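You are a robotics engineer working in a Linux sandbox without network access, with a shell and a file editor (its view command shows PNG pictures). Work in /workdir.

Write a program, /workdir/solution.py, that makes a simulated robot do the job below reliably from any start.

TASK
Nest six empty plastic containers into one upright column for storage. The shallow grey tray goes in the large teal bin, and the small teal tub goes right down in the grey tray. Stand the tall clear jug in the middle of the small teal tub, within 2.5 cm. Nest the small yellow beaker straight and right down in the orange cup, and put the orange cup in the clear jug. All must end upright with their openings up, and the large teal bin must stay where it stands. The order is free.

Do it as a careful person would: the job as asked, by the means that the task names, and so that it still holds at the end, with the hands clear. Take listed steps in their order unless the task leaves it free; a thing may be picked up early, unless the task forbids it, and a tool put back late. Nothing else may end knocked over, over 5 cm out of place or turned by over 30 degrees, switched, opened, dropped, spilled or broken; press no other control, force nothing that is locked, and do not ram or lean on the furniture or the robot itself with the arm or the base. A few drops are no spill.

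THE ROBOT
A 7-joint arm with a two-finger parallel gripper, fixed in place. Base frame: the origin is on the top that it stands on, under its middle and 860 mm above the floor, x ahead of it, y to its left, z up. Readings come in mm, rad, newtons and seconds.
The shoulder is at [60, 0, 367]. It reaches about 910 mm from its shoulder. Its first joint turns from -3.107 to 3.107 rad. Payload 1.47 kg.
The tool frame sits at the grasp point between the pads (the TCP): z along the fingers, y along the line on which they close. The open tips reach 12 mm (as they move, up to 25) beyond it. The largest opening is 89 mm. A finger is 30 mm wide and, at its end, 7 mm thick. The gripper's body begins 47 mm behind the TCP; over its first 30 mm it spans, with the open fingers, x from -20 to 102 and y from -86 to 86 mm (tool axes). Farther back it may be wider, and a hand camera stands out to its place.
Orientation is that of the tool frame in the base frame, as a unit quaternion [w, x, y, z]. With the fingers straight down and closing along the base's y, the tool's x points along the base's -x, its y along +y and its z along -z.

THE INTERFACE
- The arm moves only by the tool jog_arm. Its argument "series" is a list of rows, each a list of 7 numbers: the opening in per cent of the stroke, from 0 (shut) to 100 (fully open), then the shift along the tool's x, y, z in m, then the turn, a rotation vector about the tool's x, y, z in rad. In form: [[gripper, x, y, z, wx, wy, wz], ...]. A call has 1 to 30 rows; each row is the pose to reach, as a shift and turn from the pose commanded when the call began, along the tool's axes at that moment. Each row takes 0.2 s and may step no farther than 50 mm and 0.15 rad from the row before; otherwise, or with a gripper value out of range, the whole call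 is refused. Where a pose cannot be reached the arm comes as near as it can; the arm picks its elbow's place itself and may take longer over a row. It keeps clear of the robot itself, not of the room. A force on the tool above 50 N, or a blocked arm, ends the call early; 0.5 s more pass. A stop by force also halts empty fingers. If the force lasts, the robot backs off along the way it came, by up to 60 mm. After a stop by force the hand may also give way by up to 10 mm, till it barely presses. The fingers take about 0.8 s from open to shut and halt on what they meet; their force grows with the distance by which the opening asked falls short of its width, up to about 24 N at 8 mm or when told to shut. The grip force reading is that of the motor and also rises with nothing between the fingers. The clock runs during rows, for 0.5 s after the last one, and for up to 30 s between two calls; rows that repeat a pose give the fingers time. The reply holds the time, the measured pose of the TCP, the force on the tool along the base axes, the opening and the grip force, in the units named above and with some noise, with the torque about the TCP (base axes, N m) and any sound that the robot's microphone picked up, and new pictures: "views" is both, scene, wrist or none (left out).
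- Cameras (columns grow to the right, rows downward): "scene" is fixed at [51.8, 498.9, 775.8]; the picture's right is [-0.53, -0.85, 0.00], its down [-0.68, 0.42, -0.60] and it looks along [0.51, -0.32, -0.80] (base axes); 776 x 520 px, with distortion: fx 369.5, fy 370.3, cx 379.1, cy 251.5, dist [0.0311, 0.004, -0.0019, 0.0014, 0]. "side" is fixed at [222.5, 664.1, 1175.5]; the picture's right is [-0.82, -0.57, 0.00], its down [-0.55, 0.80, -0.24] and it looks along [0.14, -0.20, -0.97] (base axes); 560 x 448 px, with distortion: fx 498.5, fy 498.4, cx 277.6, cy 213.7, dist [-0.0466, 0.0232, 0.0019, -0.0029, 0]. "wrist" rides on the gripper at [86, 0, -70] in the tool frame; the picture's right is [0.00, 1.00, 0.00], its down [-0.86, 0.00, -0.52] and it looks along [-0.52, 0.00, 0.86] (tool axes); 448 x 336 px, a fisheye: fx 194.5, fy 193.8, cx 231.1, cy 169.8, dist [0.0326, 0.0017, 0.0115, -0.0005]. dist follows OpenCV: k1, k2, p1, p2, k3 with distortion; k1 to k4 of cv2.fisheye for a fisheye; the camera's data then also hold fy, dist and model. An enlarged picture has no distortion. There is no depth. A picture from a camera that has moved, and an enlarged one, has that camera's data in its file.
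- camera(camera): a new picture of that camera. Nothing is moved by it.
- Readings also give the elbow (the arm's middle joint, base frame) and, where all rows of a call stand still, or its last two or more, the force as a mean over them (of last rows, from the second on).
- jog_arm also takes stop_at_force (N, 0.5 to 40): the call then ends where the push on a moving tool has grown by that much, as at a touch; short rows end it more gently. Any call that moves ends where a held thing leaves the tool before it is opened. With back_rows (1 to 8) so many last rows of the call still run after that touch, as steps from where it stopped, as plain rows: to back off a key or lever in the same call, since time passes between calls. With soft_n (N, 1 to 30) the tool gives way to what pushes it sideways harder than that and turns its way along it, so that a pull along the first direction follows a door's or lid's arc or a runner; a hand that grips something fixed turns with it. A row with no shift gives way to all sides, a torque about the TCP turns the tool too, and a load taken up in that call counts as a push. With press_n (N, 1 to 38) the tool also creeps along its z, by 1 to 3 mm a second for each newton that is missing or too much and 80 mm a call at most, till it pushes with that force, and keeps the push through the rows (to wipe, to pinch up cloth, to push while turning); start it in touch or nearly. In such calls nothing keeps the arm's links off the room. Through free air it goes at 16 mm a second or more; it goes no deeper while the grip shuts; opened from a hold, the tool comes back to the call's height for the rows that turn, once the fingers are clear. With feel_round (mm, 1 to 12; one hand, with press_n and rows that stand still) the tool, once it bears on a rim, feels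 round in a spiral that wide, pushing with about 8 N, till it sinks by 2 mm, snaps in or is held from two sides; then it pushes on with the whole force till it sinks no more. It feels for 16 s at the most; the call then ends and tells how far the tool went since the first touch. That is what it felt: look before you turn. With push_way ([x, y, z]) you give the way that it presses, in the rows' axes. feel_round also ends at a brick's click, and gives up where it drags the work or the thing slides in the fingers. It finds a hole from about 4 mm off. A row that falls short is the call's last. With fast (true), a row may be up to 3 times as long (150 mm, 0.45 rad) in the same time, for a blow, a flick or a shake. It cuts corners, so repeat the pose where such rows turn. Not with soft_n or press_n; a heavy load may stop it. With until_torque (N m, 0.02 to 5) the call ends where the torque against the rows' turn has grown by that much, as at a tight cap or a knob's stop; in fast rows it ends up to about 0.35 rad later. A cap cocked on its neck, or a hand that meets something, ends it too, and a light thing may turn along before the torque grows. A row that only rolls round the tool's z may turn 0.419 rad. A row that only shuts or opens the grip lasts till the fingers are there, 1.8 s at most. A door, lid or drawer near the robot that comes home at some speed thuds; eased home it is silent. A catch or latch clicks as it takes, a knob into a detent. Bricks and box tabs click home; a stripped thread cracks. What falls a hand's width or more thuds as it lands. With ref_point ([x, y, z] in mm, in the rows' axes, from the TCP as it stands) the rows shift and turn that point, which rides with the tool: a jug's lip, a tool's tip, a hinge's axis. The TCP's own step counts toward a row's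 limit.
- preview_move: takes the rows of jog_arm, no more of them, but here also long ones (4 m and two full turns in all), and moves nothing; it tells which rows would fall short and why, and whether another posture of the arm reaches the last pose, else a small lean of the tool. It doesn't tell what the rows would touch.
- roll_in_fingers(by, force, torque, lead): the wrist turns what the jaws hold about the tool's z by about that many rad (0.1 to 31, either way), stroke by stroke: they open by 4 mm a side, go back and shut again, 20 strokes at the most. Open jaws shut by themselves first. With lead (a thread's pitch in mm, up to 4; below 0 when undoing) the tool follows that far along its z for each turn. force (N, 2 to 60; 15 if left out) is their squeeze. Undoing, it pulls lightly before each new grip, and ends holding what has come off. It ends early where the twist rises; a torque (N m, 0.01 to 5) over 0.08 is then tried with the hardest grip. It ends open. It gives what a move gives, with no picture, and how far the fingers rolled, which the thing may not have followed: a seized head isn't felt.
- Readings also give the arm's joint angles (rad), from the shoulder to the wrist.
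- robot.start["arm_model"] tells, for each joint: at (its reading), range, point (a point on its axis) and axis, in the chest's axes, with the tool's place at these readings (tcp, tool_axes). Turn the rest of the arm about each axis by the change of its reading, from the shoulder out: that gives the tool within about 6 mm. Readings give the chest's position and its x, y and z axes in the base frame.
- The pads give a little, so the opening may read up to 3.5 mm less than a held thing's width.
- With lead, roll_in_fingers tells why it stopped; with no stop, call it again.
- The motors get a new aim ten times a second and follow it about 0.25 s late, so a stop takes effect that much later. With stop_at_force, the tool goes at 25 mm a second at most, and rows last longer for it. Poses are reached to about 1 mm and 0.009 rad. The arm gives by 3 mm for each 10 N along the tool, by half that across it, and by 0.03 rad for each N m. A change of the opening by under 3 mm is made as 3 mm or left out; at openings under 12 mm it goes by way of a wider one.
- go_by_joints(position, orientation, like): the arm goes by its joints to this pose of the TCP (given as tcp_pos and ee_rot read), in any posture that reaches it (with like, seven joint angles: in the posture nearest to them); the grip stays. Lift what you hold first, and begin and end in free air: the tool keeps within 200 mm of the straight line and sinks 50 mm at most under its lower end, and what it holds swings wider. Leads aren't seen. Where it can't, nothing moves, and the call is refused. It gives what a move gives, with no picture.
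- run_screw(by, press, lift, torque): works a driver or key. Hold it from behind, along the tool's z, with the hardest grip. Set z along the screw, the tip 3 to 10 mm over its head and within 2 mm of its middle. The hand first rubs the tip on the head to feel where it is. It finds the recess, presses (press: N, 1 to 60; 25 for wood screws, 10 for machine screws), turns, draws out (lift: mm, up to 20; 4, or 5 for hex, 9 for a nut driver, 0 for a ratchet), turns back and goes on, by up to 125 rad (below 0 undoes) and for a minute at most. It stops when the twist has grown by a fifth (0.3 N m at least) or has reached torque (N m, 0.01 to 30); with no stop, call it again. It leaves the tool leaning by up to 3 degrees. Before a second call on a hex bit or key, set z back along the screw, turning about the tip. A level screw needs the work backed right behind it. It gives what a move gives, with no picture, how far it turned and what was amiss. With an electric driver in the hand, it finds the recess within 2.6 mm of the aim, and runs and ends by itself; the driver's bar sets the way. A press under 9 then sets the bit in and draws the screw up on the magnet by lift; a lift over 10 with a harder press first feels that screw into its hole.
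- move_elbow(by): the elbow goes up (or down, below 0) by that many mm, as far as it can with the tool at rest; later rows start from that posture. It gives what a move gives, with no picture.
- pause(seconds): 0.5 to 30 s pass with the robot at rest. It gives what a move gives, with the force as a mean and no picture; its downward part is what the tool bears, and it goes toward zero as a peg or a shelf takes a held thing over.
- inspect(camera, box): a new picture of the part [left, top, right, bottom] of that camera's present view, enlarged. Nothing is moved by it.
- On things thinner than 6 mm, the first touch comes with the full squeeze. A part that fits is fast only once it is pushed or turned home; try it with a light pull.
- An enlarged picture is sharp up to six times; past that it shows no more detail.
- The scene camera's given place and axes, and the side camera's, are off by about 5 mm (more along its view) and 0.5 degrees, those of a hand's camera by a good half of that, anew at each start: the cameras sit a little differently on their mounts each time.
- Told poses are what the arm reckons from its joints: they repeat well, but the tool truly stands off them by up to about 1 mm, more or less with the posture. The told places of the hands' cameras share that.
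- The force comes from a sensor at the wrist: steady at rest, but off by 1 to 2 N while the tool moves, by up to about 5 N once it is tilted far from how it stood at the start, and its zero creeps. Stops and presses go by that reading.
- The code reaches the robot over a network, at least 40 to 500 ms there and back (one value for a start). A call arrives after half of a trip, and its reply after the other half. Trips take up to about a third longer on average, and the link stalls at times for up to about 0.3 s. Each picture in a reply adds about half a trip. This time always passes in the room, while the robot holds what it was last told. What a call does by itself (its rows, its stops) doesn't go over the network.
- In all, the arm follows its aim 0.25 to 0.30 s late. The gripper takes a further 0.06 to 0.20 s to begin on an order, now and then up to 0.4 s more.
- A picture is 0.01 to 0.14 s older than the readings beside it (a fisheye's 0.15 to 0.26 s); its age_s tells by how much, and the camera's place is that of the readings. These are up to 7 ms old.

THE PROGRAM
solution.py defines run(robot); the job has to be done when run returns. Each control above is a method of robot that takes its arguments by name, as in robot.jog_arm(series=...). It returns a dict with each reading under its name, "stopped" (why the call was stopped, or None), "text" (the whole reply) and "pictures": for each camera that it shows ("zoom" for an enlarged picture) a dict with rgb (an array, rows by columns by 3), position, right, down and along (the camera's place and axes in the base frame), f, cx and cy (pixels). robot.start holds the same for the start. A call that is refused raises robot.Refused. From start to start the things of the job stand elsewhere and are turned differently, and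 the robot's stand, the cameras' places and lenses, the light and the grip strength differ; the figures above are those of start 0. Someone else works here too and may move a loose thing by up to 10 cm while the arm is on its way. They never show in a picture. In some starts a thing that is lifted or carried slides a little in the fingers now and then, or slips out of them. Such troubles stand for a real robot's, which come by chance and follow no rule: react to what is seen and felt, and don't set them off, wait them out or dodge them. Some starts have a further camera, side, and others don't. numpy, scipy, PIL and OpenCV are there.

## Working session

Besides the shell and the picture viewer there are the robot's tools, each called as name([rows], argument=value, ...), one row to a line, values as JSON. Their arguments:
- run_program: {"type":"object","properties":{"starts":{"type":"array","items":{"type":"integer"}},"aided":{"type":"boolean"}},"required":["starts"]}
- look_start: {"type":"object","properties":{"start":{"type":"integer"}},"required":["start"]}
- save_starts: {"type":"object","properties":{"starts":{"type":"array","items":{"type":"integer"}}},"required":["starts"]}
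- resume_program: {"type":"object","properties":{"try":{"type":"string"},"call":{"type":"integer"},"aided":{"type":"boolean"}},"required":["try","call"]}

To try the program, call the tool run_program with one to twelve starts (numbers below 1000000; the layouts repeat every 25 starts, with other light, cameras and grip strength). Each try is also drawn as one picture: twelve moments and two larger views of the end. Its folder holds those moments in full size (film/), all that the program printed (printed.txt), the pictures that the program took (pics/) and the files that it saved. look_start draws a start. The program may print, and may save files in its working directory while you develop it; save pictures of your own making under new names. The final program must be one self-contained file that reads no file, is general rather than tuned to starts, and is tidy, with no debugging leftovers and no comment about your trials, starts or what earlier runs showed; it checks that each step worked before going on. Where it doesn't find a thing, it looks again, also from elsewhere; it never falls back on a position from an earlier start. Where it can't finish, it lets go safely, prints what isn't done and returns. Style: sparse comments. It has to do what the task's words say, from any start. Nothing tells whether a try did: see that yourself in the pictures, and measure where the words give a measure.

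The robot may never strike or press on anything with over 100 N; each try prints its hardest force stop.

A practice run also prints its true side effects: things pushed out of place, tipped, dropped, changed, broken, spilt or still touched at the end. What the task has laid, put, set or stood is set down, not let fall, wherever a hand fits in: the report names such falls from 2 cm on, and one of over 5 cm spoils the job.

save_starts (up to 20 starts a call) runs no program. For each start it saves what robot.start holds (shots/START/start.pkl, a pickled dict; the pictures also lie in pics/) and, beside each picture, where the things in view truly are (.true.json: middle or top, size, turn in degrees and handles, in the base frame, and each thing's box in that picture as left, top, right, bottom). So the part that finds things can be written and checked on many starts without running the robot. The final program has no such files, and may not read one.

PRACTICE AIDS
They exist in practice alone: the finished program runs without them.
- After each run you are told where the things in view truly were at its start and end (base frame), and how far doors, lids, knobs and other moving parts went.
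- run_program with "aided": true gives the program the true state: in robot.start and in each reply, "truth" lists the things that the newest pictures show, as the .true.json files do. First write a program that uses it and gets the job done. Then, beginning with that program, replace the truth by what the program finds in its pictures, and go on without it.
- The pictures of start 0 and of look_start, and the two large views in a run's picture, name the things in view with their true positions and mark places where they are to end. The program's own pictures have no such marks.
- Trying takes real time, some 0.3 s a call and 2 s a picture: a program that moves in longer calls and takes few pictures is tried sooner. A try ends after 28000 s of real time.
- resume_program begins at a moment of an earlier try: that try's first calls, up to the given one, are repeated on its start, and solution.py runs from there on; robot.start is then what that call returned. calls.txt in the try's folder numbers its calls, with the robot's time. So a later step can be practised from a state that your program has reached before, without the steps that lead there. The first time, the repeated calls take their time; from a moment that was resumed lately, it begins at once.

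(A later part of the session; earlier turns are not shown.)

```bash
cd /workdir && cat src/a_geom.py src/b_plan.py
```

```text
"""Nest six containers: beaker in cup, cup in jug, tray in bin, tub in tray, jug in tub.

Lengths are in mm and poses are 4x4 matrices in the base frame. A container's
frame sits at the middle of its underside, with z towards its opening.
"""
from collections import namedtuple
from contextlib import suppress
from functools import lru_cache
from itertools import combinations_with_replacement, product

import cv2
import numpy as np
from scipy.linalg import eigvalsh
from scipy.ndimage import correlate1d, maximum_filter1d
from scipy.spatial.transform import Rotation

DEG = np.pi / 180
WALL = 3.0
FLOOR = 4.0
TAPER = 3 * DEG
STROKE = 89.0
SHOULDER = np.array([60.0, 0.0, 367.0])
UPPER_ARM, FOREARM = 298.0, 351.0
WRIST_RANGE = (135.0, 642.0)
ELBOW_ROOM = 105.0
MAX_ROLL = 140 * DEG
MAX_SLANT = 57 * DEG
PLATE = (np.array([-137.0, -130.0, 0.0]), np.array([142.0, 217.0, 100.0]))
POLE = np.array([-100.0, 175.0, 0.0])
CAMERA = np.array([86.0, 0.0, -70.0])
FINGERS_DOWN = np.diag([1.0, -1.0, -1.0, 1.0])


class Trouble(Exception):
    """A step did not go as planned and has to be tried afresh."""


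class NoWay(Trouble):
    """No clear pose or route was found."""


class Short(Trouble):
    """The arm did not get to where it was sent."""


class Lost(Exception):
    """The job cannot go on."""


# ---------------------------------------------------------------- poses

def shift(x=0.0, y=0.0, z=0.0):
    T = np.eye(4)
    T[:3, 3] = x, y, z
    return T


def turn(x=0.0, y=0.0, z=0.0):
    T = np.eye(4)
    T[:3, :3] = cv2.Rodrigues(np.array([x, y, z], float))[0]
    return T


def inv(T):
    return np.linalg.inv(T)


def apply(T, points):
    return points @ T[:3, :3].T + T[:3, 3]


def rotvec(T):
    return Rotation.from_matrix(T[:3, :3]).as_rotvec()


def wrap(angle):
    return (angle + np.pi) % (2 * np.pi) - np.pi


def unit(v):
    return v / (np.linalg.norm(v, axis=-1, keepdims=True) + 1e-12)


def apart(A, B):
    """Distance and angle between two poses."""
    return np.linalg.norm(A[:3, 3] - B[:3, 3]), np.linalg.norm(rotvec(inv(A) @ B))


def slant(T):
    return np.arccos(np.clip(T[2, 2], -1, 1))


def heading(T):
    """The turn about the vertical that is left when the slant is taken out."""
    return np.arctan2(T[1, 0] - T[0, 1], T[0, 0] + T[1, 1])


def upright(T):
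    return shift(*T[:3, 3]) @ turn(z=heading(T))


def lying(T):
    return slant(T) > 60 * DEG


def blend(A, B, t):
    T = A @ turn(*(t * rotvec(inv(A) @ B)))
    T[:3, 3] = (1 - t) * A[:3, 3] + t * B[:3, 3]
    return T


def polar(T):
    x, y = T[:2, 3] - SHOULDER[:2]
    return np.hypot(x, y), np.arctan2(y, x)


def roll(tool):
    """How far the hand's camera is turned from pointing away from the base."""
    return wrap(heading(tool @ FINGERS_DOWN) - polar(tool)[1])


def posture(tool):
    """How far the wrist is from the shoulder, and how near the elbow may swing to the pole behind it."""
    axis = tool[:3, 2]
    wrist = tool[:3, 3] - 247 * axis - SHOULDER
    wrist -= 76 * unit(wrist - (wrist @ axis) * axis)
    d = np.linalg.norm(wrist)
    bend = np.arccos(np.clip((UPPER_ARM ** 2 + d ** 2 - FOREARM ** 2) / (2 * UPPER_ARM * d), -1, 1))
    back = -UPPER_ARM * np.cos(np.arcsin(wrist[2] / d) + bend)
    r, azimuth = polar(shift(*POLE))
    aside = max(0, abs(wrap(np.arctan2(-wrist[1], -wrist[0]) - azimuth)) - 25 * DEG)
    return d, np.hypot(r - back * np.cos(aside), back * np.sin(aside))


# ---------------------------------------------------------------- shapes

class Shape:
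    """An open container: a rounded box, or a tapered round one if it has no width."""

    def __init__(self, colour, length, width, height):
        self.colour, self.height = colour, height
        self.round = width is None
        self.half = np.array([length, width or length]) / 2
        self.corner = length / 2 if self.round else 7.0
        self.taper = np.tan(TAPER) if self.round else 0.0
        self.wall = WALL + 0.05 * self.corner if self.round else WALL
        self.span = self.corner if self.round else np.linalg.norm(self.half)
        self.surface = np.vstack([self.ring(z, self.taper * (z - height), 12)[0]
                                  for z in np.linspace(0, height, 2 + height // 30)])

    def ring(self, z, grow=0.0, spacing=4.0):
        """Points round the outline at height z, and their outward normals."""
        if self.round:
            a = np.linspace(0, 2 * np.pi, int(2 * np.pi * self.corner / spacing), endpoint=False)
            normals = np.stack([np.cos(a), np.sin(a), 0 * a], 1)
            return normals * (self.corner + grow) + [0, 0, z], normals
        points, normals = [], []
        for k in range(4):
            out, along = turn(z=k * np.pi / 2)[:3, :2].T
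            reach = self.half[1 - k % 2] - self.corner + min(grow, 0)
            for s in np.linspace(-reach, reach, int(2 * reach / spacing) + 1):
                points.append(out * (self.half[k % 2] + grow) + along * s + [0, 0, z])
                normals.append(out)
        return np.array(points), np.array(normals)

    def middle(self, T):
        return apply(T, np.array([0, 0, self.height / 2]))

    def on_side(self, x, y, yaw):
        """The pose of a round container that lies here on the bench, with its opening towards yaw."""
        level = self.corner - self.taper * self.height / 2 - 1
        return shift(x, y, level) @ turn(z=yaw) @ turn(y=np.pi / 2 - TAPER) @ shift(z=-self.height / 2)

    def outside(self, points):
        """Level distance of points from the outer wall; negative within it."""
        q = np.abs(points[..., :2]) - (self.half - self.corner)
        d = np.linalg.norm(np.maximum(q, 0), axis=-1) + np.minimum(q.max(-1), 0) - self.corner
        return d + self.taper * (self.height - np.clip(points[..., 2], 0, self.height))

    def distance(self, points):
        d, z = self.outside(points), points[..., 2]

        def slab(side, top):
            up = np.abs(z - top / 2) - top / 2
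            return np.hypot(np.maximum(side, 0), np.maximum(up, 0)) + np.minimum(np.maximum(side, up), 0)

        return np.minimum(slab(np.abs(d + self.wall / 2) - self.wall / 2, self.height), slab(d, FLOOR))


SHAPES = {
    "bin": Shape("teal", 300, 200, 60),
    "tray": Shape("grey", 190, 150, 40),
    "tub": Shape("teal", 170, 130, 60),
    "jug": Shape("blue", 110, None, 150),
    "cup": Shape("orange", 70, None, 80),
    "beaker": Shape("yellow", 60, None, 70),
}
STEPS = [("beaker", "cup"), ("cup", "jug"), ("tray", "bin"), ("tub", "tray"), ("jug", "tub")]
SMALL = ("cup", "beaker")


def holds(outer, inner, poses):
    """Whether one container stands within another, directly or not."""
    if outer == inner or outer not in poses or inner not in poses:
        return False
    local = (inv(poses[outer]) @ poses[inner])[:3, 3]
    return SHAPES[inner].span < SHAPES[outer].span and SHAPES[outer].outside(local) < -15 and -8 < local[2] < 40


def around(name, poses):
    """The poses of all but this container and its contents."""
    return {n: T for n, T in poses.items() if n != name and not holds(name, n, poses)}


def hidden(points, eye, poses):
    """Which points lie behind a wall or the floor of these containers."""
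    behind = np.zeros(len(points), bool)
    for name, T in poses.items():
        shape, back = SHAPES[name], inv(T)
        start, end = apply(back, points), apply(back, eye)
        low, high = (np.clip((z - start[:, 2]) / (end[2] - start[:, 2]), 0, 1) for z in (0, shape.height))
        t = np.linspace(low, high, 10).T[..., None]
        d = shape.outside(start[:, None] * (1 - t) + end * t)
        behind |= (low != high) & (d.min(1) < 4) & ((d.max(1) > -shape.wall) | (start[:, 2] < 0))
    return behind


# ---------------------------------------------------------------- the hand

def linkage(opening):
    """Angle of a knuckle, and y and z of the joint that carries its finger."""
    angle = np.arcsin((opening / 2 - 9) / 55)
    return angle, 35 + 55 * np.sin(angle), 55 * np.cos(angle) - 90.9


def tip(opening):
    return linkage(opening)[2] + 60.5


@lru_cache(maxsize=None)
def hand_points(opening):
    """Points on the surface of the hand, in the tool frame."""
    def line(a, b, spacing):
        return np.linspace(a, b, int(np.linalg.norm(np.subtract(a, b)) / spacing) + 2)

    angle, y, z = linkage(opening)
    bend = [(35 + 55.5 * np.sin(angle + a), 55.5 * np.cos(angle + a) - 90.9) for a in (0.42, 0.52)]
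    profiles = [((-15, 0, 15), [(y - 26, z + 20), (y - 26, z + 60.5), (y - 19.7, z + 60.5), (y - 19.7, z + 20)]),
                ((-8, 8), [(y - 13.5, z + 50), (y - 13.5, z + 20), (y - 10, z + 18.5), (y + 4, z + 4),
                           *bend, (45, -90)])]
    half = [(x, *p) for xs, corners in profiles for x in xs
            for a, b in zip(corners, corners[1:]) for p in line(a, b, 5)]
    for depth, dx, dy in ((-47, 17, 42), (-55, 20, 49), (-80, 25, 50), (-110, 31, 48), (-150, 38, 38),
                          (-200, 42, 42), (-250, 45, 45)):
        corners = [(-dx, 0), (-dx, dy - 6), (6 - dx, dy), (dx - 6, dy), (dx, dy - 6), (dx, 0)]
        half += [(*p, depth) for a, b in zip(corners, corners[1:]) for p in line(a, b, 15)]
    brackets = [((-52, -80), (-52, -125)), ((-30, -80), (-52, -80)), ((70, -78), (100, -60)),
                ((100, -60), (116, -88)), ((70, -78), (85, -104)), ((85, -95), (35, -130))]
    half += [(p[0], w, p[1]) for a, b in brackets for p in line(a, b, 10) for w in (5, 16)]
    half = np.array(half)
    return np.vstack([half, half * [1, -1, 1]])


def clearance(points, poses):
    """Least distance from the points to the containers and the robot's stand."""
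    low, high = PLATE
    beyond = np.maximum(low - points, points - high)
    least = (np.linalg.norm(np.maximum(beyond, 0), axis=1) + np.minimum(beyond.max(1), 0)).min()
    least = min(least, np.hypot(*(points[:, :2] - SHOULDER[:2]).T).min() - 60)
    for name, T in poses.items():
        shape = SHAPES[name]
        local = (points - T[:3, 3]) @ T[:3, :3]
        local = local[(local[:, 2] < shape.height + 60) & (np.abs(local[:, :2]).max(1) < shape.half[0] + 60)]
        if len(local):
            least = min(least, shape.distance(local).min())
    return min(least, 60.0)


def hand_clearance(tool, opening, poses):
    """Clearance of the hand on its way straight down to this pose."""
    points = apply(tool, hand_points(round(opening)))
    return min(4 * (points[:, 2].min() - 3), clearance(np.vstack([points + [0, 0, h] for h in (0, 12, 30)]), poses))


# ---------------------------------------------------------------- planning

# The opening to approach with, the widths of a good grip, the opening to let go with, and the tips' depth.
Jaws = namedtuple("Jaws", "wide least most loose depth")
JAWS = {
    "beaker": Jaws(78, 54, 62, 65, 10),
    "cup": Jaws(27, 5, 17, 18, 13),
    "jug": Jaws(32, 1.5, 9, 16, 32),
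    "tub": Jaws(26, 1.5, 5.5, 12, 20),
    "tray": Jaws(28, 1.5, 5.5, 12, 27),
}
TILTS = np.array([0, 4, -4, 8, -8, 14, -14, 21, -21, 28, -28, 35, -35]) * DEG
TURNS = np.arange(0, 360, 15) * DEG


class Grip:
    """A way to take a container: the tool's pose as it shuts, and its pose in the container's frame."""

    def __init__(self, tool, hold, jaws, cost):
        self.tool, self.hold, self.jaws, self.cost = tool, hold, jaws, cost
        self.seat = None

    @property
    def above(self):
        return shift(z=self.jaws.depth + 22) @ self.tool


def fingers(depth, tilt, width, flip=0):
    """The tool with its tips this far below a rim, tilted about the line on which they close."""
    return shift(z=-depth) @ turn(y=tilt) @ turn(z=flip * np.pi) @ FINGERS_DOWN @ shift(z=-tip(width))


def strain(tool):
    """How near a pose is to the arm's limits; infinite beyond them."""
    (d, room), rolled = posture(tool), roll(tool)
    reached = WRIST_RANGE[0] <= d <= WRIST_RANGE[1] and room >= ELBOW_ROOM
    if not reached or abs(rolled) > MAX_ROLL or slant(tool @ FINGERS_DOWN) > MAX_SLANT:
        return np.inf
    excess = [rolled / (127 * DEG), max(0, d - 605, 165 - d) / 13, max(0, d - 632) / 3, max(0, 135 - room) / 20]
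    return np.square(excess).sum()


def crowding(gap, wanted):
    return np.inf if gap < 0.3 else 12 * (max(0, wanted - gap) / wanted) ** 2


def lying_grips(name, T, tilts=range(35, 150, 10), awkward=True):
    """Grips on a round container on its side, at these angles to its axis.

    They go across it near its rim or, if awkward ones will do, near its foot or from end to end.
    """
    shape = SHAPES[name]
    levels = [(shape.height - 24, 4, 0), (16, 7, 5)][:1 + awkward]
    ways = [(shift(z=z) @ turn(y=-tilt * DEG), 2 * shape.corner - less, 13, (0, 8, -8), cost)
            for tilt, (z, less, cost) in product(tilts, levels)]
    if awkward:
        ways.append((shift(z=shape.height / 2) @ turn(y=-np.pi / 2) @ turn(z=np.pi / 2), shape.height, -6,
                     range(-45, 46, 15), 8))
    down = np.arctan2(-T[2, 1], -T[2, 0])
    for (frame, width, depth, spins, cost), flip in product(ways, (0, 1)):
        hold = frame @ fingers(depth, 0, width, flip)
        jaws = Jaws(min(STROKE, width + 18), width - 9, width + 6, min(STROKE, width + 12), 45)
        for spin in spins:
            tool = T @ turn(z=down + spin * DEG) @ hold
            yield Grip(tool, hold, jaws, cost + abs(spin) / 8 + (slant(tool @ FINGERS_DOWN) / (35 * DEG)) ** 2)


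def standing_grips(name, T):
    """Grips across the beaker's rim, and on a wall of the others."""
    shape, jaws = SHAPES[name], JAWS[name]
    depth = jaws.depth
    if name == "beaker":
        for tilt in TILTS:
            hold = shift(z=shape.height) @ fingers(depth, tilt, 58)
            for yaw in TURNS:
                yield Grip(T @ turn(z=yaw) @ hold, hold, jaws, (tilt / (8 * DEG)) ** 2)
    elif shape.round:
        radius = 28.5 if name == "cup" else shape.corner - 3
        for tilt, flip in product(TILTS, (0, 1)):
            hold = shift(0, -radius, shape.height) @ turn(x=TAPER) @ fingers(depth, tilt, 5, flip)
            for yaw in TURNS:
                yield Grip(T @ turn(z=yaw) @ hold, hold, jaws, (tilt / ((5 if name == "cup" else 12) * DEG)) ** 2)
    else:
        # A leaning hand tips the box up on its near edge as it shuts, which adds reach.
        for k, s, flip, tilt, lean in product(range(4), range(-60, 61, 15), (0, 1), np.arange(-42, 43, 7) * DEG,
                                              np.arange(0, 46, 5) * DEG):
            corner = 15 * np.sin(abs(tilt))
            deep = min(depth - corner * (0.3 if name == "tray" else 0.6),
                       shape.height - corner - (4 + (jaws.wide / 2 + 6) * np.sin(lean)) / np.cos(lean))
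            if deep < 13 or abs(s) > shape.half[k % 2] - 28:
                continue
            foot = turn(z=k * np.pi / 2) @ shift(s, shape.half[1 - k % 2] - WALL / 2)
            pinch = shift(z=shape.height) @ fingers(deep, tilt, WALL, flip)
            tipped = shift(y=(deep / 2 - shape.height) * np.sin(lean)) @ turn(x=-lean)
            cost = (s / 25) ** 2 + (tilt / (16 * DEG)) ** 2 + (lean / (12 * DEG)) ** 2 + ((depth - deep) / 5) ** 2
            yield Grip(T @ foot @ tipped @ pinch, foot @ pinch, jaws, cost)


def lowest_in_jug(hold):
    """The lowest pose of the held cup in the jug's frame, leaning so that the hand follows it in."""
    points = np.vstack([SHAPES["cup"].surface, apply(hold, hand_points(JAWS["cup"].loose))])
    points = points[points[:, 2] < 200]
    jug, options = SHAPES["jug"], []
    for lean, side in product((8, 10, 12), range(-4, 8)):
        T = shift(0, side, 80) @ turn(x=-lean * DEG) @ shift(z=-40)
        placed, drop = apply(T, points), 0
        while (gap := jug.distance(placed - [0, 0, drop + 1]).min()) > 1.2:
            drop += max(1, int(gap - 1.2))
        options.append((drop, -abs(side - 3), shift(z=-drop) @ T))
    return max(options, key=lambda option: option[:2])[2]


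def free_spots(name, poses):
    """The roomiest places on the stretch of bench between the containers, each with a cost."""
    shape, others, spots = SHAPES[name], around(name, poses), []
    here = shape.middle(poses[name])[:2]
    for (A, B), share in product(combinations_with_replacement(others.values(), 2), np.arange(0.05, 1, 0.1)):
        T = shift(*(here + share * ((A + B)[:2, 3] / 2 - here)))
        if not any(holds(n, name, {n: P, name: T}) for n, P in others.items()):
            spots.append((share + crowding(clearance(apply(T, shape.surface), others) - 12, 48), *T[:2, 3]))
    apart_spots = {(x // 30, y // 30): (cost, x, y) for cost, x, y in sorted(spots, reverse=True)}
    return sorted(apart_spots.values())[:12]


def bench_seats(name, poses):
    """Upright poses on the bench and, as a last resort, lying ones from which the container can be stood up."""
    others, options = around(name, poses), []
    for (cost, x, y), yaw in product(free_spots(name, poses), TURNS):
        T = SHAPES[name].on_side(x, y, yaw)
        grips = [(strain(grip.tool), grip) for grip in lying_grips(name, T, [55], awkward=False)][::3]
        ease = [effort + crowding(hand_clearance(grip.tool, grip.jaws.wide, others), 25)
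                for effort, grip in grips if effort < np.inf]
        options += [(shift(x, y) @ turn(z=yaw), cost), (T, 30 + cost + min(ease, default=np.inf))]
    return options


def seats(name, into, hold, poses):
    """Poses in which the held container may be let go, each with a cost."""
    floor = poses[into] @ shift(z=FLOOR)
    if name == "tray":
        for u, v, flip in product(range(-42, 43, 7), (0, 6, -6, 12, -12), (0, np.pi)):
            T = floor @ shift(u, v) @ turn(z=flip)
            yield T, (u / 40) ** 2 + (v / 9) ** 2 + max(0, polar(T)[0] - 680) / 20
    elif name == "tub":
        for flip in (0, np.pi):
            yield floor @ turn(z=flip), 0.0
    else:
        inner = shift(z=FLOOR)
        if name == "cup":
            inner = lowest_in_jug(hold)
        elif name == "beaker":
            lowest = apply(hold, hand_points(58))[:, 2].min()
            inner = shift(z=max(FLOOR, SHAPES["cup"].height - lowest))
        for yaw in TURNS:
            yield poses[into] @ turn(z=yaw) @ inner, 0.0


def best_seat(name, into, hold, loose, poses, near=None):
    """The cheapest seat, as (cost, pose of the container); into is a container's name or a list of seats.

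    Given the tool's present pose as near, seats close to it are favoured and may lean a little for reach.
    """
    snug = name in SMALL
    others = {n: T for n, T in around(name, poses).items() if not (snug and n == into)}
    options = seats(name, into, hold, poses) if isinstance(into, str) else into
    ranked = []
    for (T, cost), lean in product(options, (0,) if snug or near is None else (0, 2, 4)):
        azimuth = polar(T)[1]
        T = T @ turn(*T[:3, :3].T @ [np.sin(azimuth), -np.cos(azimuth), 0] * lean * DEG)
        cost += lean ** 2 + strain(T @ hold) + strain(shift(z=70) @ T @ hold)
        if near is not None:
            cost += 0.3 * (roll(T @ hold) - roll(near)) ** 2
        ranked.append((cost, T))
    best = (np.inf, None)
    for cost, T in sorted(ranked, key=lambda entry: entry[0]):
        if cost >= best[0]:
            break
        cost += crowding(hand_clearance(T @ hold, loose, others), 14 if snug else 8)
        if cost < best[0]:
            best = (cost, T)
    return best


def best_grip(name, into, poses, failed):
    """The cheapest grip that also lets the container be seated; failed ones are avoided."""
    others, ranked = around(name, poses), []
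    rim = apply(poses[name], SHAPES[name].ring(SHAPES[name].height, 0, 12)[0])
    for grip in (lying_grips if lying(poses[name]) else standing_grips)(name, poses[name]):
        grip.cost += strain(grip.tool)
        if grip.cost < np.inf:
            near = [apart(grip.tool, tool) for tool in failed]
            grip.cost += 6 * sum(d < 25 and angle < 0.4 for d, angle in near)
            ranked.append(grip)
    best, best_cost, seated = None, np.inf, {}
    for grip in sorted(ranked, key=lambda g: g.cost):
        if grip.cost >= best_cost:
            break
        cost = grip.cost + crowding(hand_clearance(grip.tool, grip.jaws.wide, others), 14)
        cost += crowding(hand_clearance(grip.tool, grip.jaws.wide, {name: poses[name]}), 5)
        cost += 20 * max(0, hidden(rim, apply(grip.above, CAMERA), others).mean() - 0.3)
        if cost >= best_cost:
            continue
        key = grip.hold.round(3).tobytes()
        if key not in seated:
            seated[key] = best_seat(name, into, grip.hold, grip.jaws.loose, poses)
        if cost + seated[key][0] < best_cost:
            best, best_cost = grip, cost + seated[key][0]
            best.seat = seated[key][1]
    if best is None:
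        raise NoWay(f"there is no way to grip the {name}")
    return best


def route(start, start_roll, goal, height):
    """Three legs, up, across and down, that swing round the base at no less than this height."""
    def parts(T, rolled):
        r, azimuth = polar(T)
        level = T @ FINGERS_DOWN
        swing = rotvec(turn(z=-heading(level)) @ level)
        return np.array([r, azimuth, T[2, 3], rolled, swing[0], swing[1]])

    def build(r, azimuth, z, rolled, sx, sy):
        out = np.array([np.cos(azimuth), np.sin(azimuth), 0])
        T = turn(z=azimuth + rolled) @ turn(sx, sy) @ FINGERS_DOWN
        T[:3, 3] = SHOULDER * [1, 1, 0] + r * out + [0, 0, z]
        for _ in range(100):
            d, room = posture(T)
            if WRIST_RANGE[0] - 3 <= d <= WRIST_RANGE[1] + 1 and room >= ELBOW_ROOM - 3:
                break
            T[:3, 3] += out * (-2 if d > WRIST_RANGE[1] else 2)
        return T

    a, b = parts(start, start_roll), parts(goal, roll(goal))
    over_a, over_b = a.copy(), b.copy()
    over_a[2], over_b[2] = max(a[2], height), max(b[2], height)
    legs = []
    for p, q in ((a, over_a), (over_a, over_b), (over_b, b)):
        size = np.abs((q - p) * [1, max(p[0], q[0]), 1, 150, 250, 250]).max()
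        if size > 0.01:
            legs.append([build(*(p + (q - p) * t)) for t in np.linspace(0, 1, int(size / 20) + 2)[1:]])
    return legs


def safe_route(start, start_roll, goal, points, poses, least_height=0.0):
    """The lowest route on which these points, which ride with the tool, stay clear."""
    def gap(T):
        placed = apply(T, points)
        return min(clearance(placed, poses), placed[:, 2].min() - 5)

    at_ends = min(gap(start), gap(goal)) - 2
    lowest = max(least_height, min(start[2, 3], goal[2, 3]))
    for margin, height in product((25, 10, 2), np.arange(lowest, max(480, lowest + 1), 15)):
        legs = route(start, start_roll, goal, height)
        if all(gap(T) >= (min(margin, at_ends) if min(level_gap(T, start), level_gap(T, goal)) < 30 else margin)
               for leg in legs for T in leg):
            return legs
    raise NoWay("there is no clear way")


def level_gap(A, B):
    return np.linalg.norm((A - B)[:2, 3]) + 100 * apart(A, B)[1]


def viewpoint(name, T, poses, rolled):
    """A tool pose from which the hand's camera sees the container's rim from above, past the fingers."""
    shape = SHAPES[name]
    rim = shape.middle(T) + [0, 0, shape.height / 2]
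    out = turn(z=polar(T)[1])
    options = []
    for distance in (max(210, 2.6 * shape.span) + extra for extra in (0, 40, 80, 140)):
        spread = np.arctan(shape.span / distance)
        for tilt, aside in product(np.arange(-30, 46, 5) * DEG, np.arange(4, 37, 4) * DEG):
            tool = out @ turn(y=-tilt) @ turn(z=rolled) @ FINGERS_DOWN
            sight = tool[:3, :3] @ [-np.sin(aside), 0, np.cos(aside)]
            tool[:3, 3] = rim - distance * sight - tool[:3, :3] @ CAMERA
            cost = (np.arccos(-sight[2]) / (15 * DEG)) ** 2 + distance / 60 + (tilt / (30 * DEG)) ** 2
            cost += (max(0, aside + spread - 38 * DEG) + 3 * max(0, spread - aside - 15 * DEG)) / (4 * DEG)
            options.append((cost + strain(tool), tool))
    for cost, tool in sorted(options, key=lambda option: option[0]):
        if cost < np.inf and tool[2, 3] > 195 and hand_clearance(tool, STROKE, poses) > 30:
            return tool
    raise NoWay(f"the {name} cannot be viewed")
```

```bash
cd /workdir && cat src/c_vision.py src/d_arm.py
```

```text
# ---------------------------------------------------------------- seeing

# Per colour: weights on red, green and blue whose least sum is its tint, and the share of the brightness that counts.
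TINTS = {
    "teal": ([[-1.0, 0.5, 0.5]], 0.20),
    "grey": ([[-0.65, 0.0, 1.0], [0.8, 0.0, -0.36]], 0.15),
    "blue": ([[-0.15, -0.85, 1.0]], -0.03),
    "orange": ([[1.0, -1.0, -0.3]], 0.15),
    "yellow": ([[-0.5, 1.5, -1.25]], 0.22),
}
# Corners of a lip's cross-section, outward from the wall and up from the rim.
BEAD = np.array([[-3.2, -1.7], [-2.7, -0.5], [-1.6, 0.0], [-0.5, -0.5], [0.0, -1.7]])
BEVEL = np.array([[-2.1, -1.3], [-1.3, 0.1], [3.1, -3.6]])
LIPS = {"cup": BEVEL, "beaker": BEVEL, "jug": np.array([[0.0, -3.6], [-0.2, -0.3], [3.3, -3.5]])}


def tint(rgb, colour):
    return (rgb @ np.float32(TINTS[colour][0]).T).min(-1)


def likeness(rgb, colour):
    share = tint(rgb, colour) / (rgb.max(-1) + 20)
    return np.clip(0.5 + (share - TINTS[colour][1]) / 0.12, 0, 1)


class View:
    """A picture with its camera. What lies outside the lens or behind these points of the hand is NaN."""

    def __init__(self, picture, mount=np.eye(4), hand=np.zeros((0, 3))):
        self.lens = picture
        told = np.eye(4)
        told[:3] = np.column_stack([picture[key] for key in ("right", "down", "along", "position")])
        self.pose = told @ mount
        self.rgb = cv2.GaussianBlur(np.float32(picture["rgb"][..., :3]), (0, 0), 0.6)
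        shown = np.ones(self.rgb.shape[:2], np.uint8)
        if picture.get("model") == "fisheye":
            lit = cv2.findNonZero(np.uint8(cv2.blur(self.rgb.max(-1), (5, 5)) > 12))
            shown = cv2.erode(cv2.fillConvexPoly(shown * 0, cv2.convexHull(lit), 1), np.ones((11, 11), np.uint8))
        hand = hand[(hand - self.eye) @ self.pose[:3, 2] > 30]
        for (u, v), distance in zip(self.project(hand), np.linalg.norm(hand - self.eye, axis=1)):
            cv2.circle(shown, (int(u), int(v)), int(6 * picture["f"] / distance), 0, -1)
        self.rgb[shown == 0] = np.nan

    @property
    def eye(self):
        return self.pose[:3, 3]

    def project(self, points):
        x, y, z = np.moveaxis(apply(inv(self.pose), points), -1, 0)
        k = self.lens.get("dist")
        if self.lens.get("model") == "fisheye":
            r = np.hypot(x, y) + 1e-9
            angle = np.minimum(np.arctan2(r, z), 1.7)
            stretch = angle * np.polyval([*k[::-1], 1], angle ** 2) / r
            a, b = x * stretch, y * stretch
        else:
            a, b = x / np.maximum(z, 1e-3), y / np.maximum(z, 1e-3)
            if k is not None:
                r = np.minimum(a * a + b * b, 2.5)
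                stretch = np.polyval([k[4], k[1], k[0], 1], r) + 2 * (k[2] * b + k[3] * a)
                a, b = a * stretch + k[3] * r, b * stretch + k[2] * r
        f = self.lens["f"]
        return np.stack([f * a + self.lens["cx"], self.lens.get("fy", f) * b + self.lens["cy"]], -1)

    def sample(self, points):
        """Colours at a grid of points; NaN outside the picture."""
        pixels = np.float32(np.clip(self.project(points), -10, 9999))
        return cv2.remap(self.rgb, pixels, None, cv2.INTER_LINEAR, borderValue=(np.nan,) * 3)


def upright_edges(name, T, view):
    """The rim, foot and floor of a container that is seen from above."""
    shape, up = SHAPES[name], np.array([0, 0, 1.0])
    eye = apply(inv(T), view.eye)
    foot, out = shape.ring(0, 0, max(2.5, shape.span / 25))
    section = LIPS.get(name, BEAD)
    lip = foot[:, None] + out[:, None] * section[:, :1] + up * (shape.height + section[:, 1:])

    def across(points):
        return unit(np.cross(points - eye, np.cross(up, out)))

    def beyond(a, b):
        return ((a - eye) * across(b)).sum(1)

    extent = (lip * across(lip.mean(1))[:, None]).sum(2)
    outer, inner = (lip[np.arange(len(lip)), pick(extent, 1)] for pick in (np.argmax, np.argmin))
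    bottom = foot - out * (shape.taper * shape.height + 0.6) + up * 0.5
    floor = foot - out * 4.4 + up * 5.5
    backed = beyond(bottom, outer) > 1
    clear, everywhere = name == "jug", np.ones(len(foot), bool)
    through = floor + (eye - floor) * (shape.height - FLOOR) / (eye[2] - FLOOR)
    edges = [(outer, 1, ~backed | clear, everywhere), (inner, -1, everywhere & clear, everywhere),
             (bottom, 1, everywhere, (beyond(bottom, outer) > 3) & (not clear)),
             (floor, 1, ~everywhere, (shape.outside(through) < -WALL - 4) & (not shape.round))]
    points = apply(T, np.vstack([p[shown] for p, _, _, shown in edges]))
    ways = np.vstack([sign * across(p)[shown] for p, sign, _, shown in edges]) @ T[:3, :3].T
    return points, ways, np.concatenate([kind[shown] for _, _, kind, shown in edges])


def lying_edges(name, T, view):
    """The silhouette of a round container on its side."""
    shape = SHAPES[name]
    rings = [shape.ring(0.5, -shape.taper * shape.height - 0.6), shape.ring(shape.height, -1.3),
             shape.ring(shape.height - 3.6, 1.0)]
    corners = apply(T, np.vstack([ring for ring, _ in rings]))
    corners = corners[cv2.convexHull(np.float32(view.project(corners)), returnPoints=False)[:, 0]]
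    sides = [np.linspace(a, b, int(np.linalg.norm(b - a) / 2.5) + 2) for a, b in zip(corners, np.roll(corners, -1, 0))]
    points, along = np.vstack([side[:-1] for side in sides]), np.vstack([np.diff(side, axis=0) for side in sides])
    return points, unit(np.cross(along, points - view.eye)), np.ones(len(points), bool)


def outline(name, T, view, others):
    """The container's edges in view: points, the way across each from its bright side, and which are tint edges."""
    points, ways, tinted = (lying_edges if lying(T) else upright_edges)(name, T, view)
    keep = np.isfinite(view.sample(points[None])[0, :, 0]) & ~hidden(points, view.eye, others)
    keep &= points[:, 2] > -20
    return points[keep], ways[keep], tinted[keep]


def contrast(view, colour, points, ways, tinted, offsets):
    """How clearly an edge of this colour shows at each offset across each expected edge."""
    along = np.cross(unit(points - view.eye), ways)
    lines = points[:, None] + ways[:, None] * offsets[:, None]
    rgb = sum(view.sample(lines + s * along[:, None]) for s in (-1, 0, 1)) / 3
    pixel = np.median(np.linalg.norm(points - view.eye, axis=1)) / view.lens["f"]
    step = offsets[1] - offsets[0]
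    width = max(0.7, 0.8 * pixel, step) / step
    taps = np.arange(-int(2.5 * width), int(2.5 * width) + 1)
    side = np.maximum(-taps, 0) * np.exp(-0.5 * (taps / width) ** 2)
    before, after = (correlate1d(rgb, w / side.sum(), axis=1, mode="nearest") for w in (side, side[::-1]))
    fall = np.where(tinted[:, None], tint(before, colour) - tint(after, colour), (before - after).mean(-1))
    level = (before + after).max(-1) / 2 + 40
    inward = int(width + 0.5)
    alike = maximum_filter1d(np.nan_to_num(likeness(before, colour)), 2 * inward + 1, origin=inward)
    return np.nan_to_num(np.maximum(fall, 0) / level), alike


class Fit:
    """A container's pose fitted to its edges in a view.

    It may shift along and turn about the axes of frame; slack says how readily, in mm at its edge.
    """

    def __init__(self, name, T, view, others, frame, slack, span):
        self.name, self.start, self.view, self.others, self.frame = name, T, view, others, frame
        self.lever = SHAPES[name].span
        self.slack, self.change = np.array(slack, float), np.zeros(6)
        self.support = self.count = 0
        while span >= 2:
            self.search(np.flatnonzero(self.slack >= 50), span)
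            self.search(np.flatnonzero((self.slack >= 10) & (self.slack < 50)), 2 * span)
            span /= 2.5
        for window in (2.0, 1.2, 1.2):
            self.refine(window)

    @property
    def pose(self):
        moved = shift(*self.change[:3]) @ turn(*self.change[3:] / self.lever)
        return self.frame @ moved @ inv(self.frame) @ self.start

    def scan(self, offsets):
        """For each edge point: a pixel's size there, how it moves with the pose, and what shows across it."""
        points, ways, tinted = outline(self.name, self.pose, self.view, self.others)
        if len(points) < 10:
            return None
        pixel = np.linalg.norm(points - self.view.eye, axis=1) / self.view.lens["f"]
        local, way = apply(inv(self.frame), points) - self.change[:3], ways @ self.frame[:3, :3]
        slopes = np.hstack([way, np.cross(local, way) / self.lever])
        return pixel, slopes, *contrast(self.view, SHAPES[self.name].colour, points, ways, tinted, offsets)

    def search(self, axes, span):
        step = max(0.4, span / 16) if self.slack[axes].max(initial=0) >= 50 else max(0.4, span / 40)
        if not len(axes) or not (scan := self.scan(step * np.arange(-40, 41))):
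            return
        _, slopes, fall, alike = scan
        merit = maximum_filter1d(alike * fall / (fall + 0.12), 3)
        grid = np.array(list(product(np.linspace(-span, span, 15), repeat=len(axes))))
        places = np.clip(np.rint(grid @ slopes[:, axes].T / step).astype(int) + 40, 0, 80)
        scores = merit[np.arange(len(merit)), places].mean(1) - 0.02 * np.linalg.norm(grid, axis=1) / span
        self.change[axes] += grid[scores.argmax()]

    def refine(self, window):
        offsets = 0.25 * np.arange(-32, 33)
        self.support = self.count = 0
        if not (scan := self.scan(offsets)):
            return
        pixel, slopes, fall, alike = scan
        width = window * np.maximum(1, pixel)
        crest = (fall >= maximum_filter1d(fall, 5)) * fall * alike
        best = (crest * np.exp(-0.5 * (offsets / width[:, None]) ** 2)).argmax(1)
        strength, miss = crest[np.arange(len(best)), best], offsets[best]
        weights = (strength / (strength + 0.1)) ** 2 / (1 + (2 * miss / width) ** 2) / (0.5 + pixel) ** 2
        self.change += np.linalg.solve(slopes.T @ (weights[:, None] * slopes) + np.diag(self.slack ** -2),
                                       slopes.T @ (weights * miss) - self.change / self.slack ** 2)
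        # Support is the share of edges found, among those that fix the least certain direction.
        found = (strength > 0.03) & (np.abs(miss) < 1.3 * width)
        level = slopes[:, np.flatnonzero(self.slack >= 50)[:2]]
        self.support = eigvalsh(level[found].T @ level[found] + 3 * np.eye(2), level.T @ level + 5 * np.eye(2))[0]
        self.count = len(miss)


def rim_edges(name, view, plane):
    """For each of TURNS, a map of the edges of the container's colour that face that way in this plane."""
    colour, small, large = SHAPES[name].colour, np.ones((3, 3), np.uint8), np.ones((7, 7), np.uint8)
    rgb = view.sample(plane)
    gate = cv2.erode(np.float32(np.isfinite(rgb[..., 0])), large)
    rgb = cv2.GaussianBlur(np.nan_to_num(rgb), (0, 0), 0.7)
    shade = tint(rgb, colour)
    if name == "jug":
        shade = 2 * cv2.morphologyEx(shade, cv2.MORPH_TOPHAT, large)
    else:
        gate *= cv2.dilate(cv2.erode(likeness(rgb, colour), small), large)
    gx, gy = (-cv2.Sobel(shade, cv2.CV_32F, k, 1 - k) / 4 / (rgb.max(-1) + 40) for k in (1, 0))
    size = np.hypot(gx, gy) + 1e-6
    merit = gate * size / (size + 0.1)
    facing = (np.maximum((gx * c + gy * s) / size, 0) for c, s in np.float32([np.cos(TURNS), np.sin(TURNS)]).T)
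    return np.array([cv2.dilate(merit * (f * f) * (f * f), small) for f in facing])


def candidates(name, views, centre=(500, 0), reach=(500, 900), count=3, cell=3.0):
    """The likeliest upright poses of a container in this part of the bench, best first."""
    shape = SHAPES[name]
    xs, ys = (np.arange(c - r, c + r, cell) for c, r in zip(centre, reach))
    plane = np.dstack([*np.meshgrid(xs, ys), np.full((len(ys), len(xs)), shape.height)])
    maps = sum(rim_edges(name, view, plane) for view in views)
    pad = int(shape.span / cell) + 3
    maps = np.pad([cv2.GaussianBlur(m, (0, 0), 1) for m in maps], ((0, 0), (pad, pad), (pad, pad)))
    points, normals = shape.ring(0, 3 if shape.round else 0, shape.span / 7)
    yaws = [0] if shape.round else np.arange(0, 180, 4) * DEG
    scores = np.zeros((len(yaws), len(ys), len(xs)), np.float32)
    for score, yaw in zip(scores, yaws):
        ways = np.rint((np.arctan2(normals[:, 1], normals[:, 0]) + yaw) / TURNS[1]).astype(int) % len(TURNS)
        for way, (i, j, _) in zip(ways, np.rint(apply(turn(z=yaw), points) / cell).astype(int) + pad):
            score += maps[way, j:j + len(ys), i:i + len(xs)] / len(points)
    best, found = scores.max(0), []
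    for _ in range(count):
        j, i = np.unravel_index(best.argmax(), best.shape)
        found.append(shift(xs[i], ys[j]) @ turn(z=yaws[scores[:, j, i].argmax()]))
        cv2.circle(best, (int(i), int(j)), int(25 / cell), -1, -1)
    return found


# ---------------------------------------------------------------- the arm

class Arm:
    def __init__(self, robot):
        self.robot = robot
        self.reading = robot.start
        self.aim = self.pose
        self.opening = STROKE
        self.holding = False

    @property
    def pose(self):
        w, x, y, z = self.reading["ee_rot"]
        T = shift(*self.reading["tcp_pos"])
        T[:3, :3] = Rotation.from_quat([x, y, z, w]).as_matrix()
        return T

    @property
    def width(self):
        return self.reading["gripper_width"]

    @property
    def roll(self):
        """The hand's roll, on the side of the last joint's stop where that joint is now."""
        last = self.reading["joint angles"][6]
        return wrap(roll(self.aim) + last) - last

    def send(self, poses, **options):
        """Runs through the poses, one a row; returns why the arm stopped early, if it did."""
        for first in range(0, len(poses), 30):
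            part, back = poses[first:first + 30], inv(self.aim)
            rows = [[100 * self.opening / STROKE, *((back @ T)[:3, 3] / 1000), *rotvec(back @ T)] for T in part]
            self.reading = self.robot.jog_arm(series=np.array(rows).tolist(), **options)
            stopped = self.reading["stopped"]
            # Rows count from the commanded pose, which is only known through the measured one.
            off, angle = apart(part[-1], self.pose)
            self.aim = blend(part[-1], self.pose, 1 if stopped or off > 4 or angle > 0.04 else 0.3)
            if self.holding and (self.width < 1 or "left the tool" in (stopped or "")):
                self.holding = False
                raise Trouble("the load slipped out of the fingers")
            if stopped:
                return stopped
        return None

    def follow(self, legs, step=40.0):
        """Follows each leg with a soft start and stop, at up to step mm a row."""
        rows, here = [], self.aim
        for leg in legs:
            way = [here] + leg
            lengths = [max(d / step, angle / (0.0033 * step), 1e-6) for d, angle in map(apart, way, way[1:])]
            marks = np.concatenate([[0], np.cumsum(lengths)])
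            speeds = [0.25, 0.6] + [1.0] * max(0, int(np.ceil(marks[-1] - 1.7))) + [0.6, 0.25]
            for s in np.cumsum(speeds) / sum(speeds) * marks[-1]:
                k = min(np.searchsorted(marks, s, "right"), len(way) - 1) - 1
                rows.append(blend(way[k], way[k + 1], (s - marks[k]) / lengths[k]))
            here = leg[-1]
        stopped = self.send(rows + [here])
        if stopped:
            raise Trouble(stopped)
        off, angle = apart(here, self.pose)
        if off > 5 or angle > 0.05:
            raise Short("the arm fell short")

    def move(self, goal, step=25.0):
        self.follow([[goal]], step)

    def square_up(self):
        """Brings the elbow over the line of reach, where it keeps clear of the stand. The hand must be high up."""
        x, y, z, w = Rotation.from_matrix(self.aim[:3, :3]).as_quat()
        with suppress(self.robot.Refused):
            self.reading = self.robot.go_by_joints(position=self.aim[:3, 3].tolist(), orientation=[w, x, y, z],
                                                   like=[polar(self.aim)[1], -0.3, 0, 2.0, 0, 1.3, 0])
            self.aim = self.pose

    def feel(self, goal, step=4.0, force=4.0):
        """Goes straight to the goal, unless it touches something first; returns whether it did."""
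        off, angle = apart(self.aim, goal)
        count = int(max(off / step, angle / 0.03)) + 1
        way = [blend(self.aim, goal, k / count) for k in range(1, count + 1)]
        return self.send(way, stop_at_force=force) is not None

    def jaws(self, opening):
        self.opening = float(np.clip(opening, 0, STROKE))
        self.send([self.aim] * 2)
```

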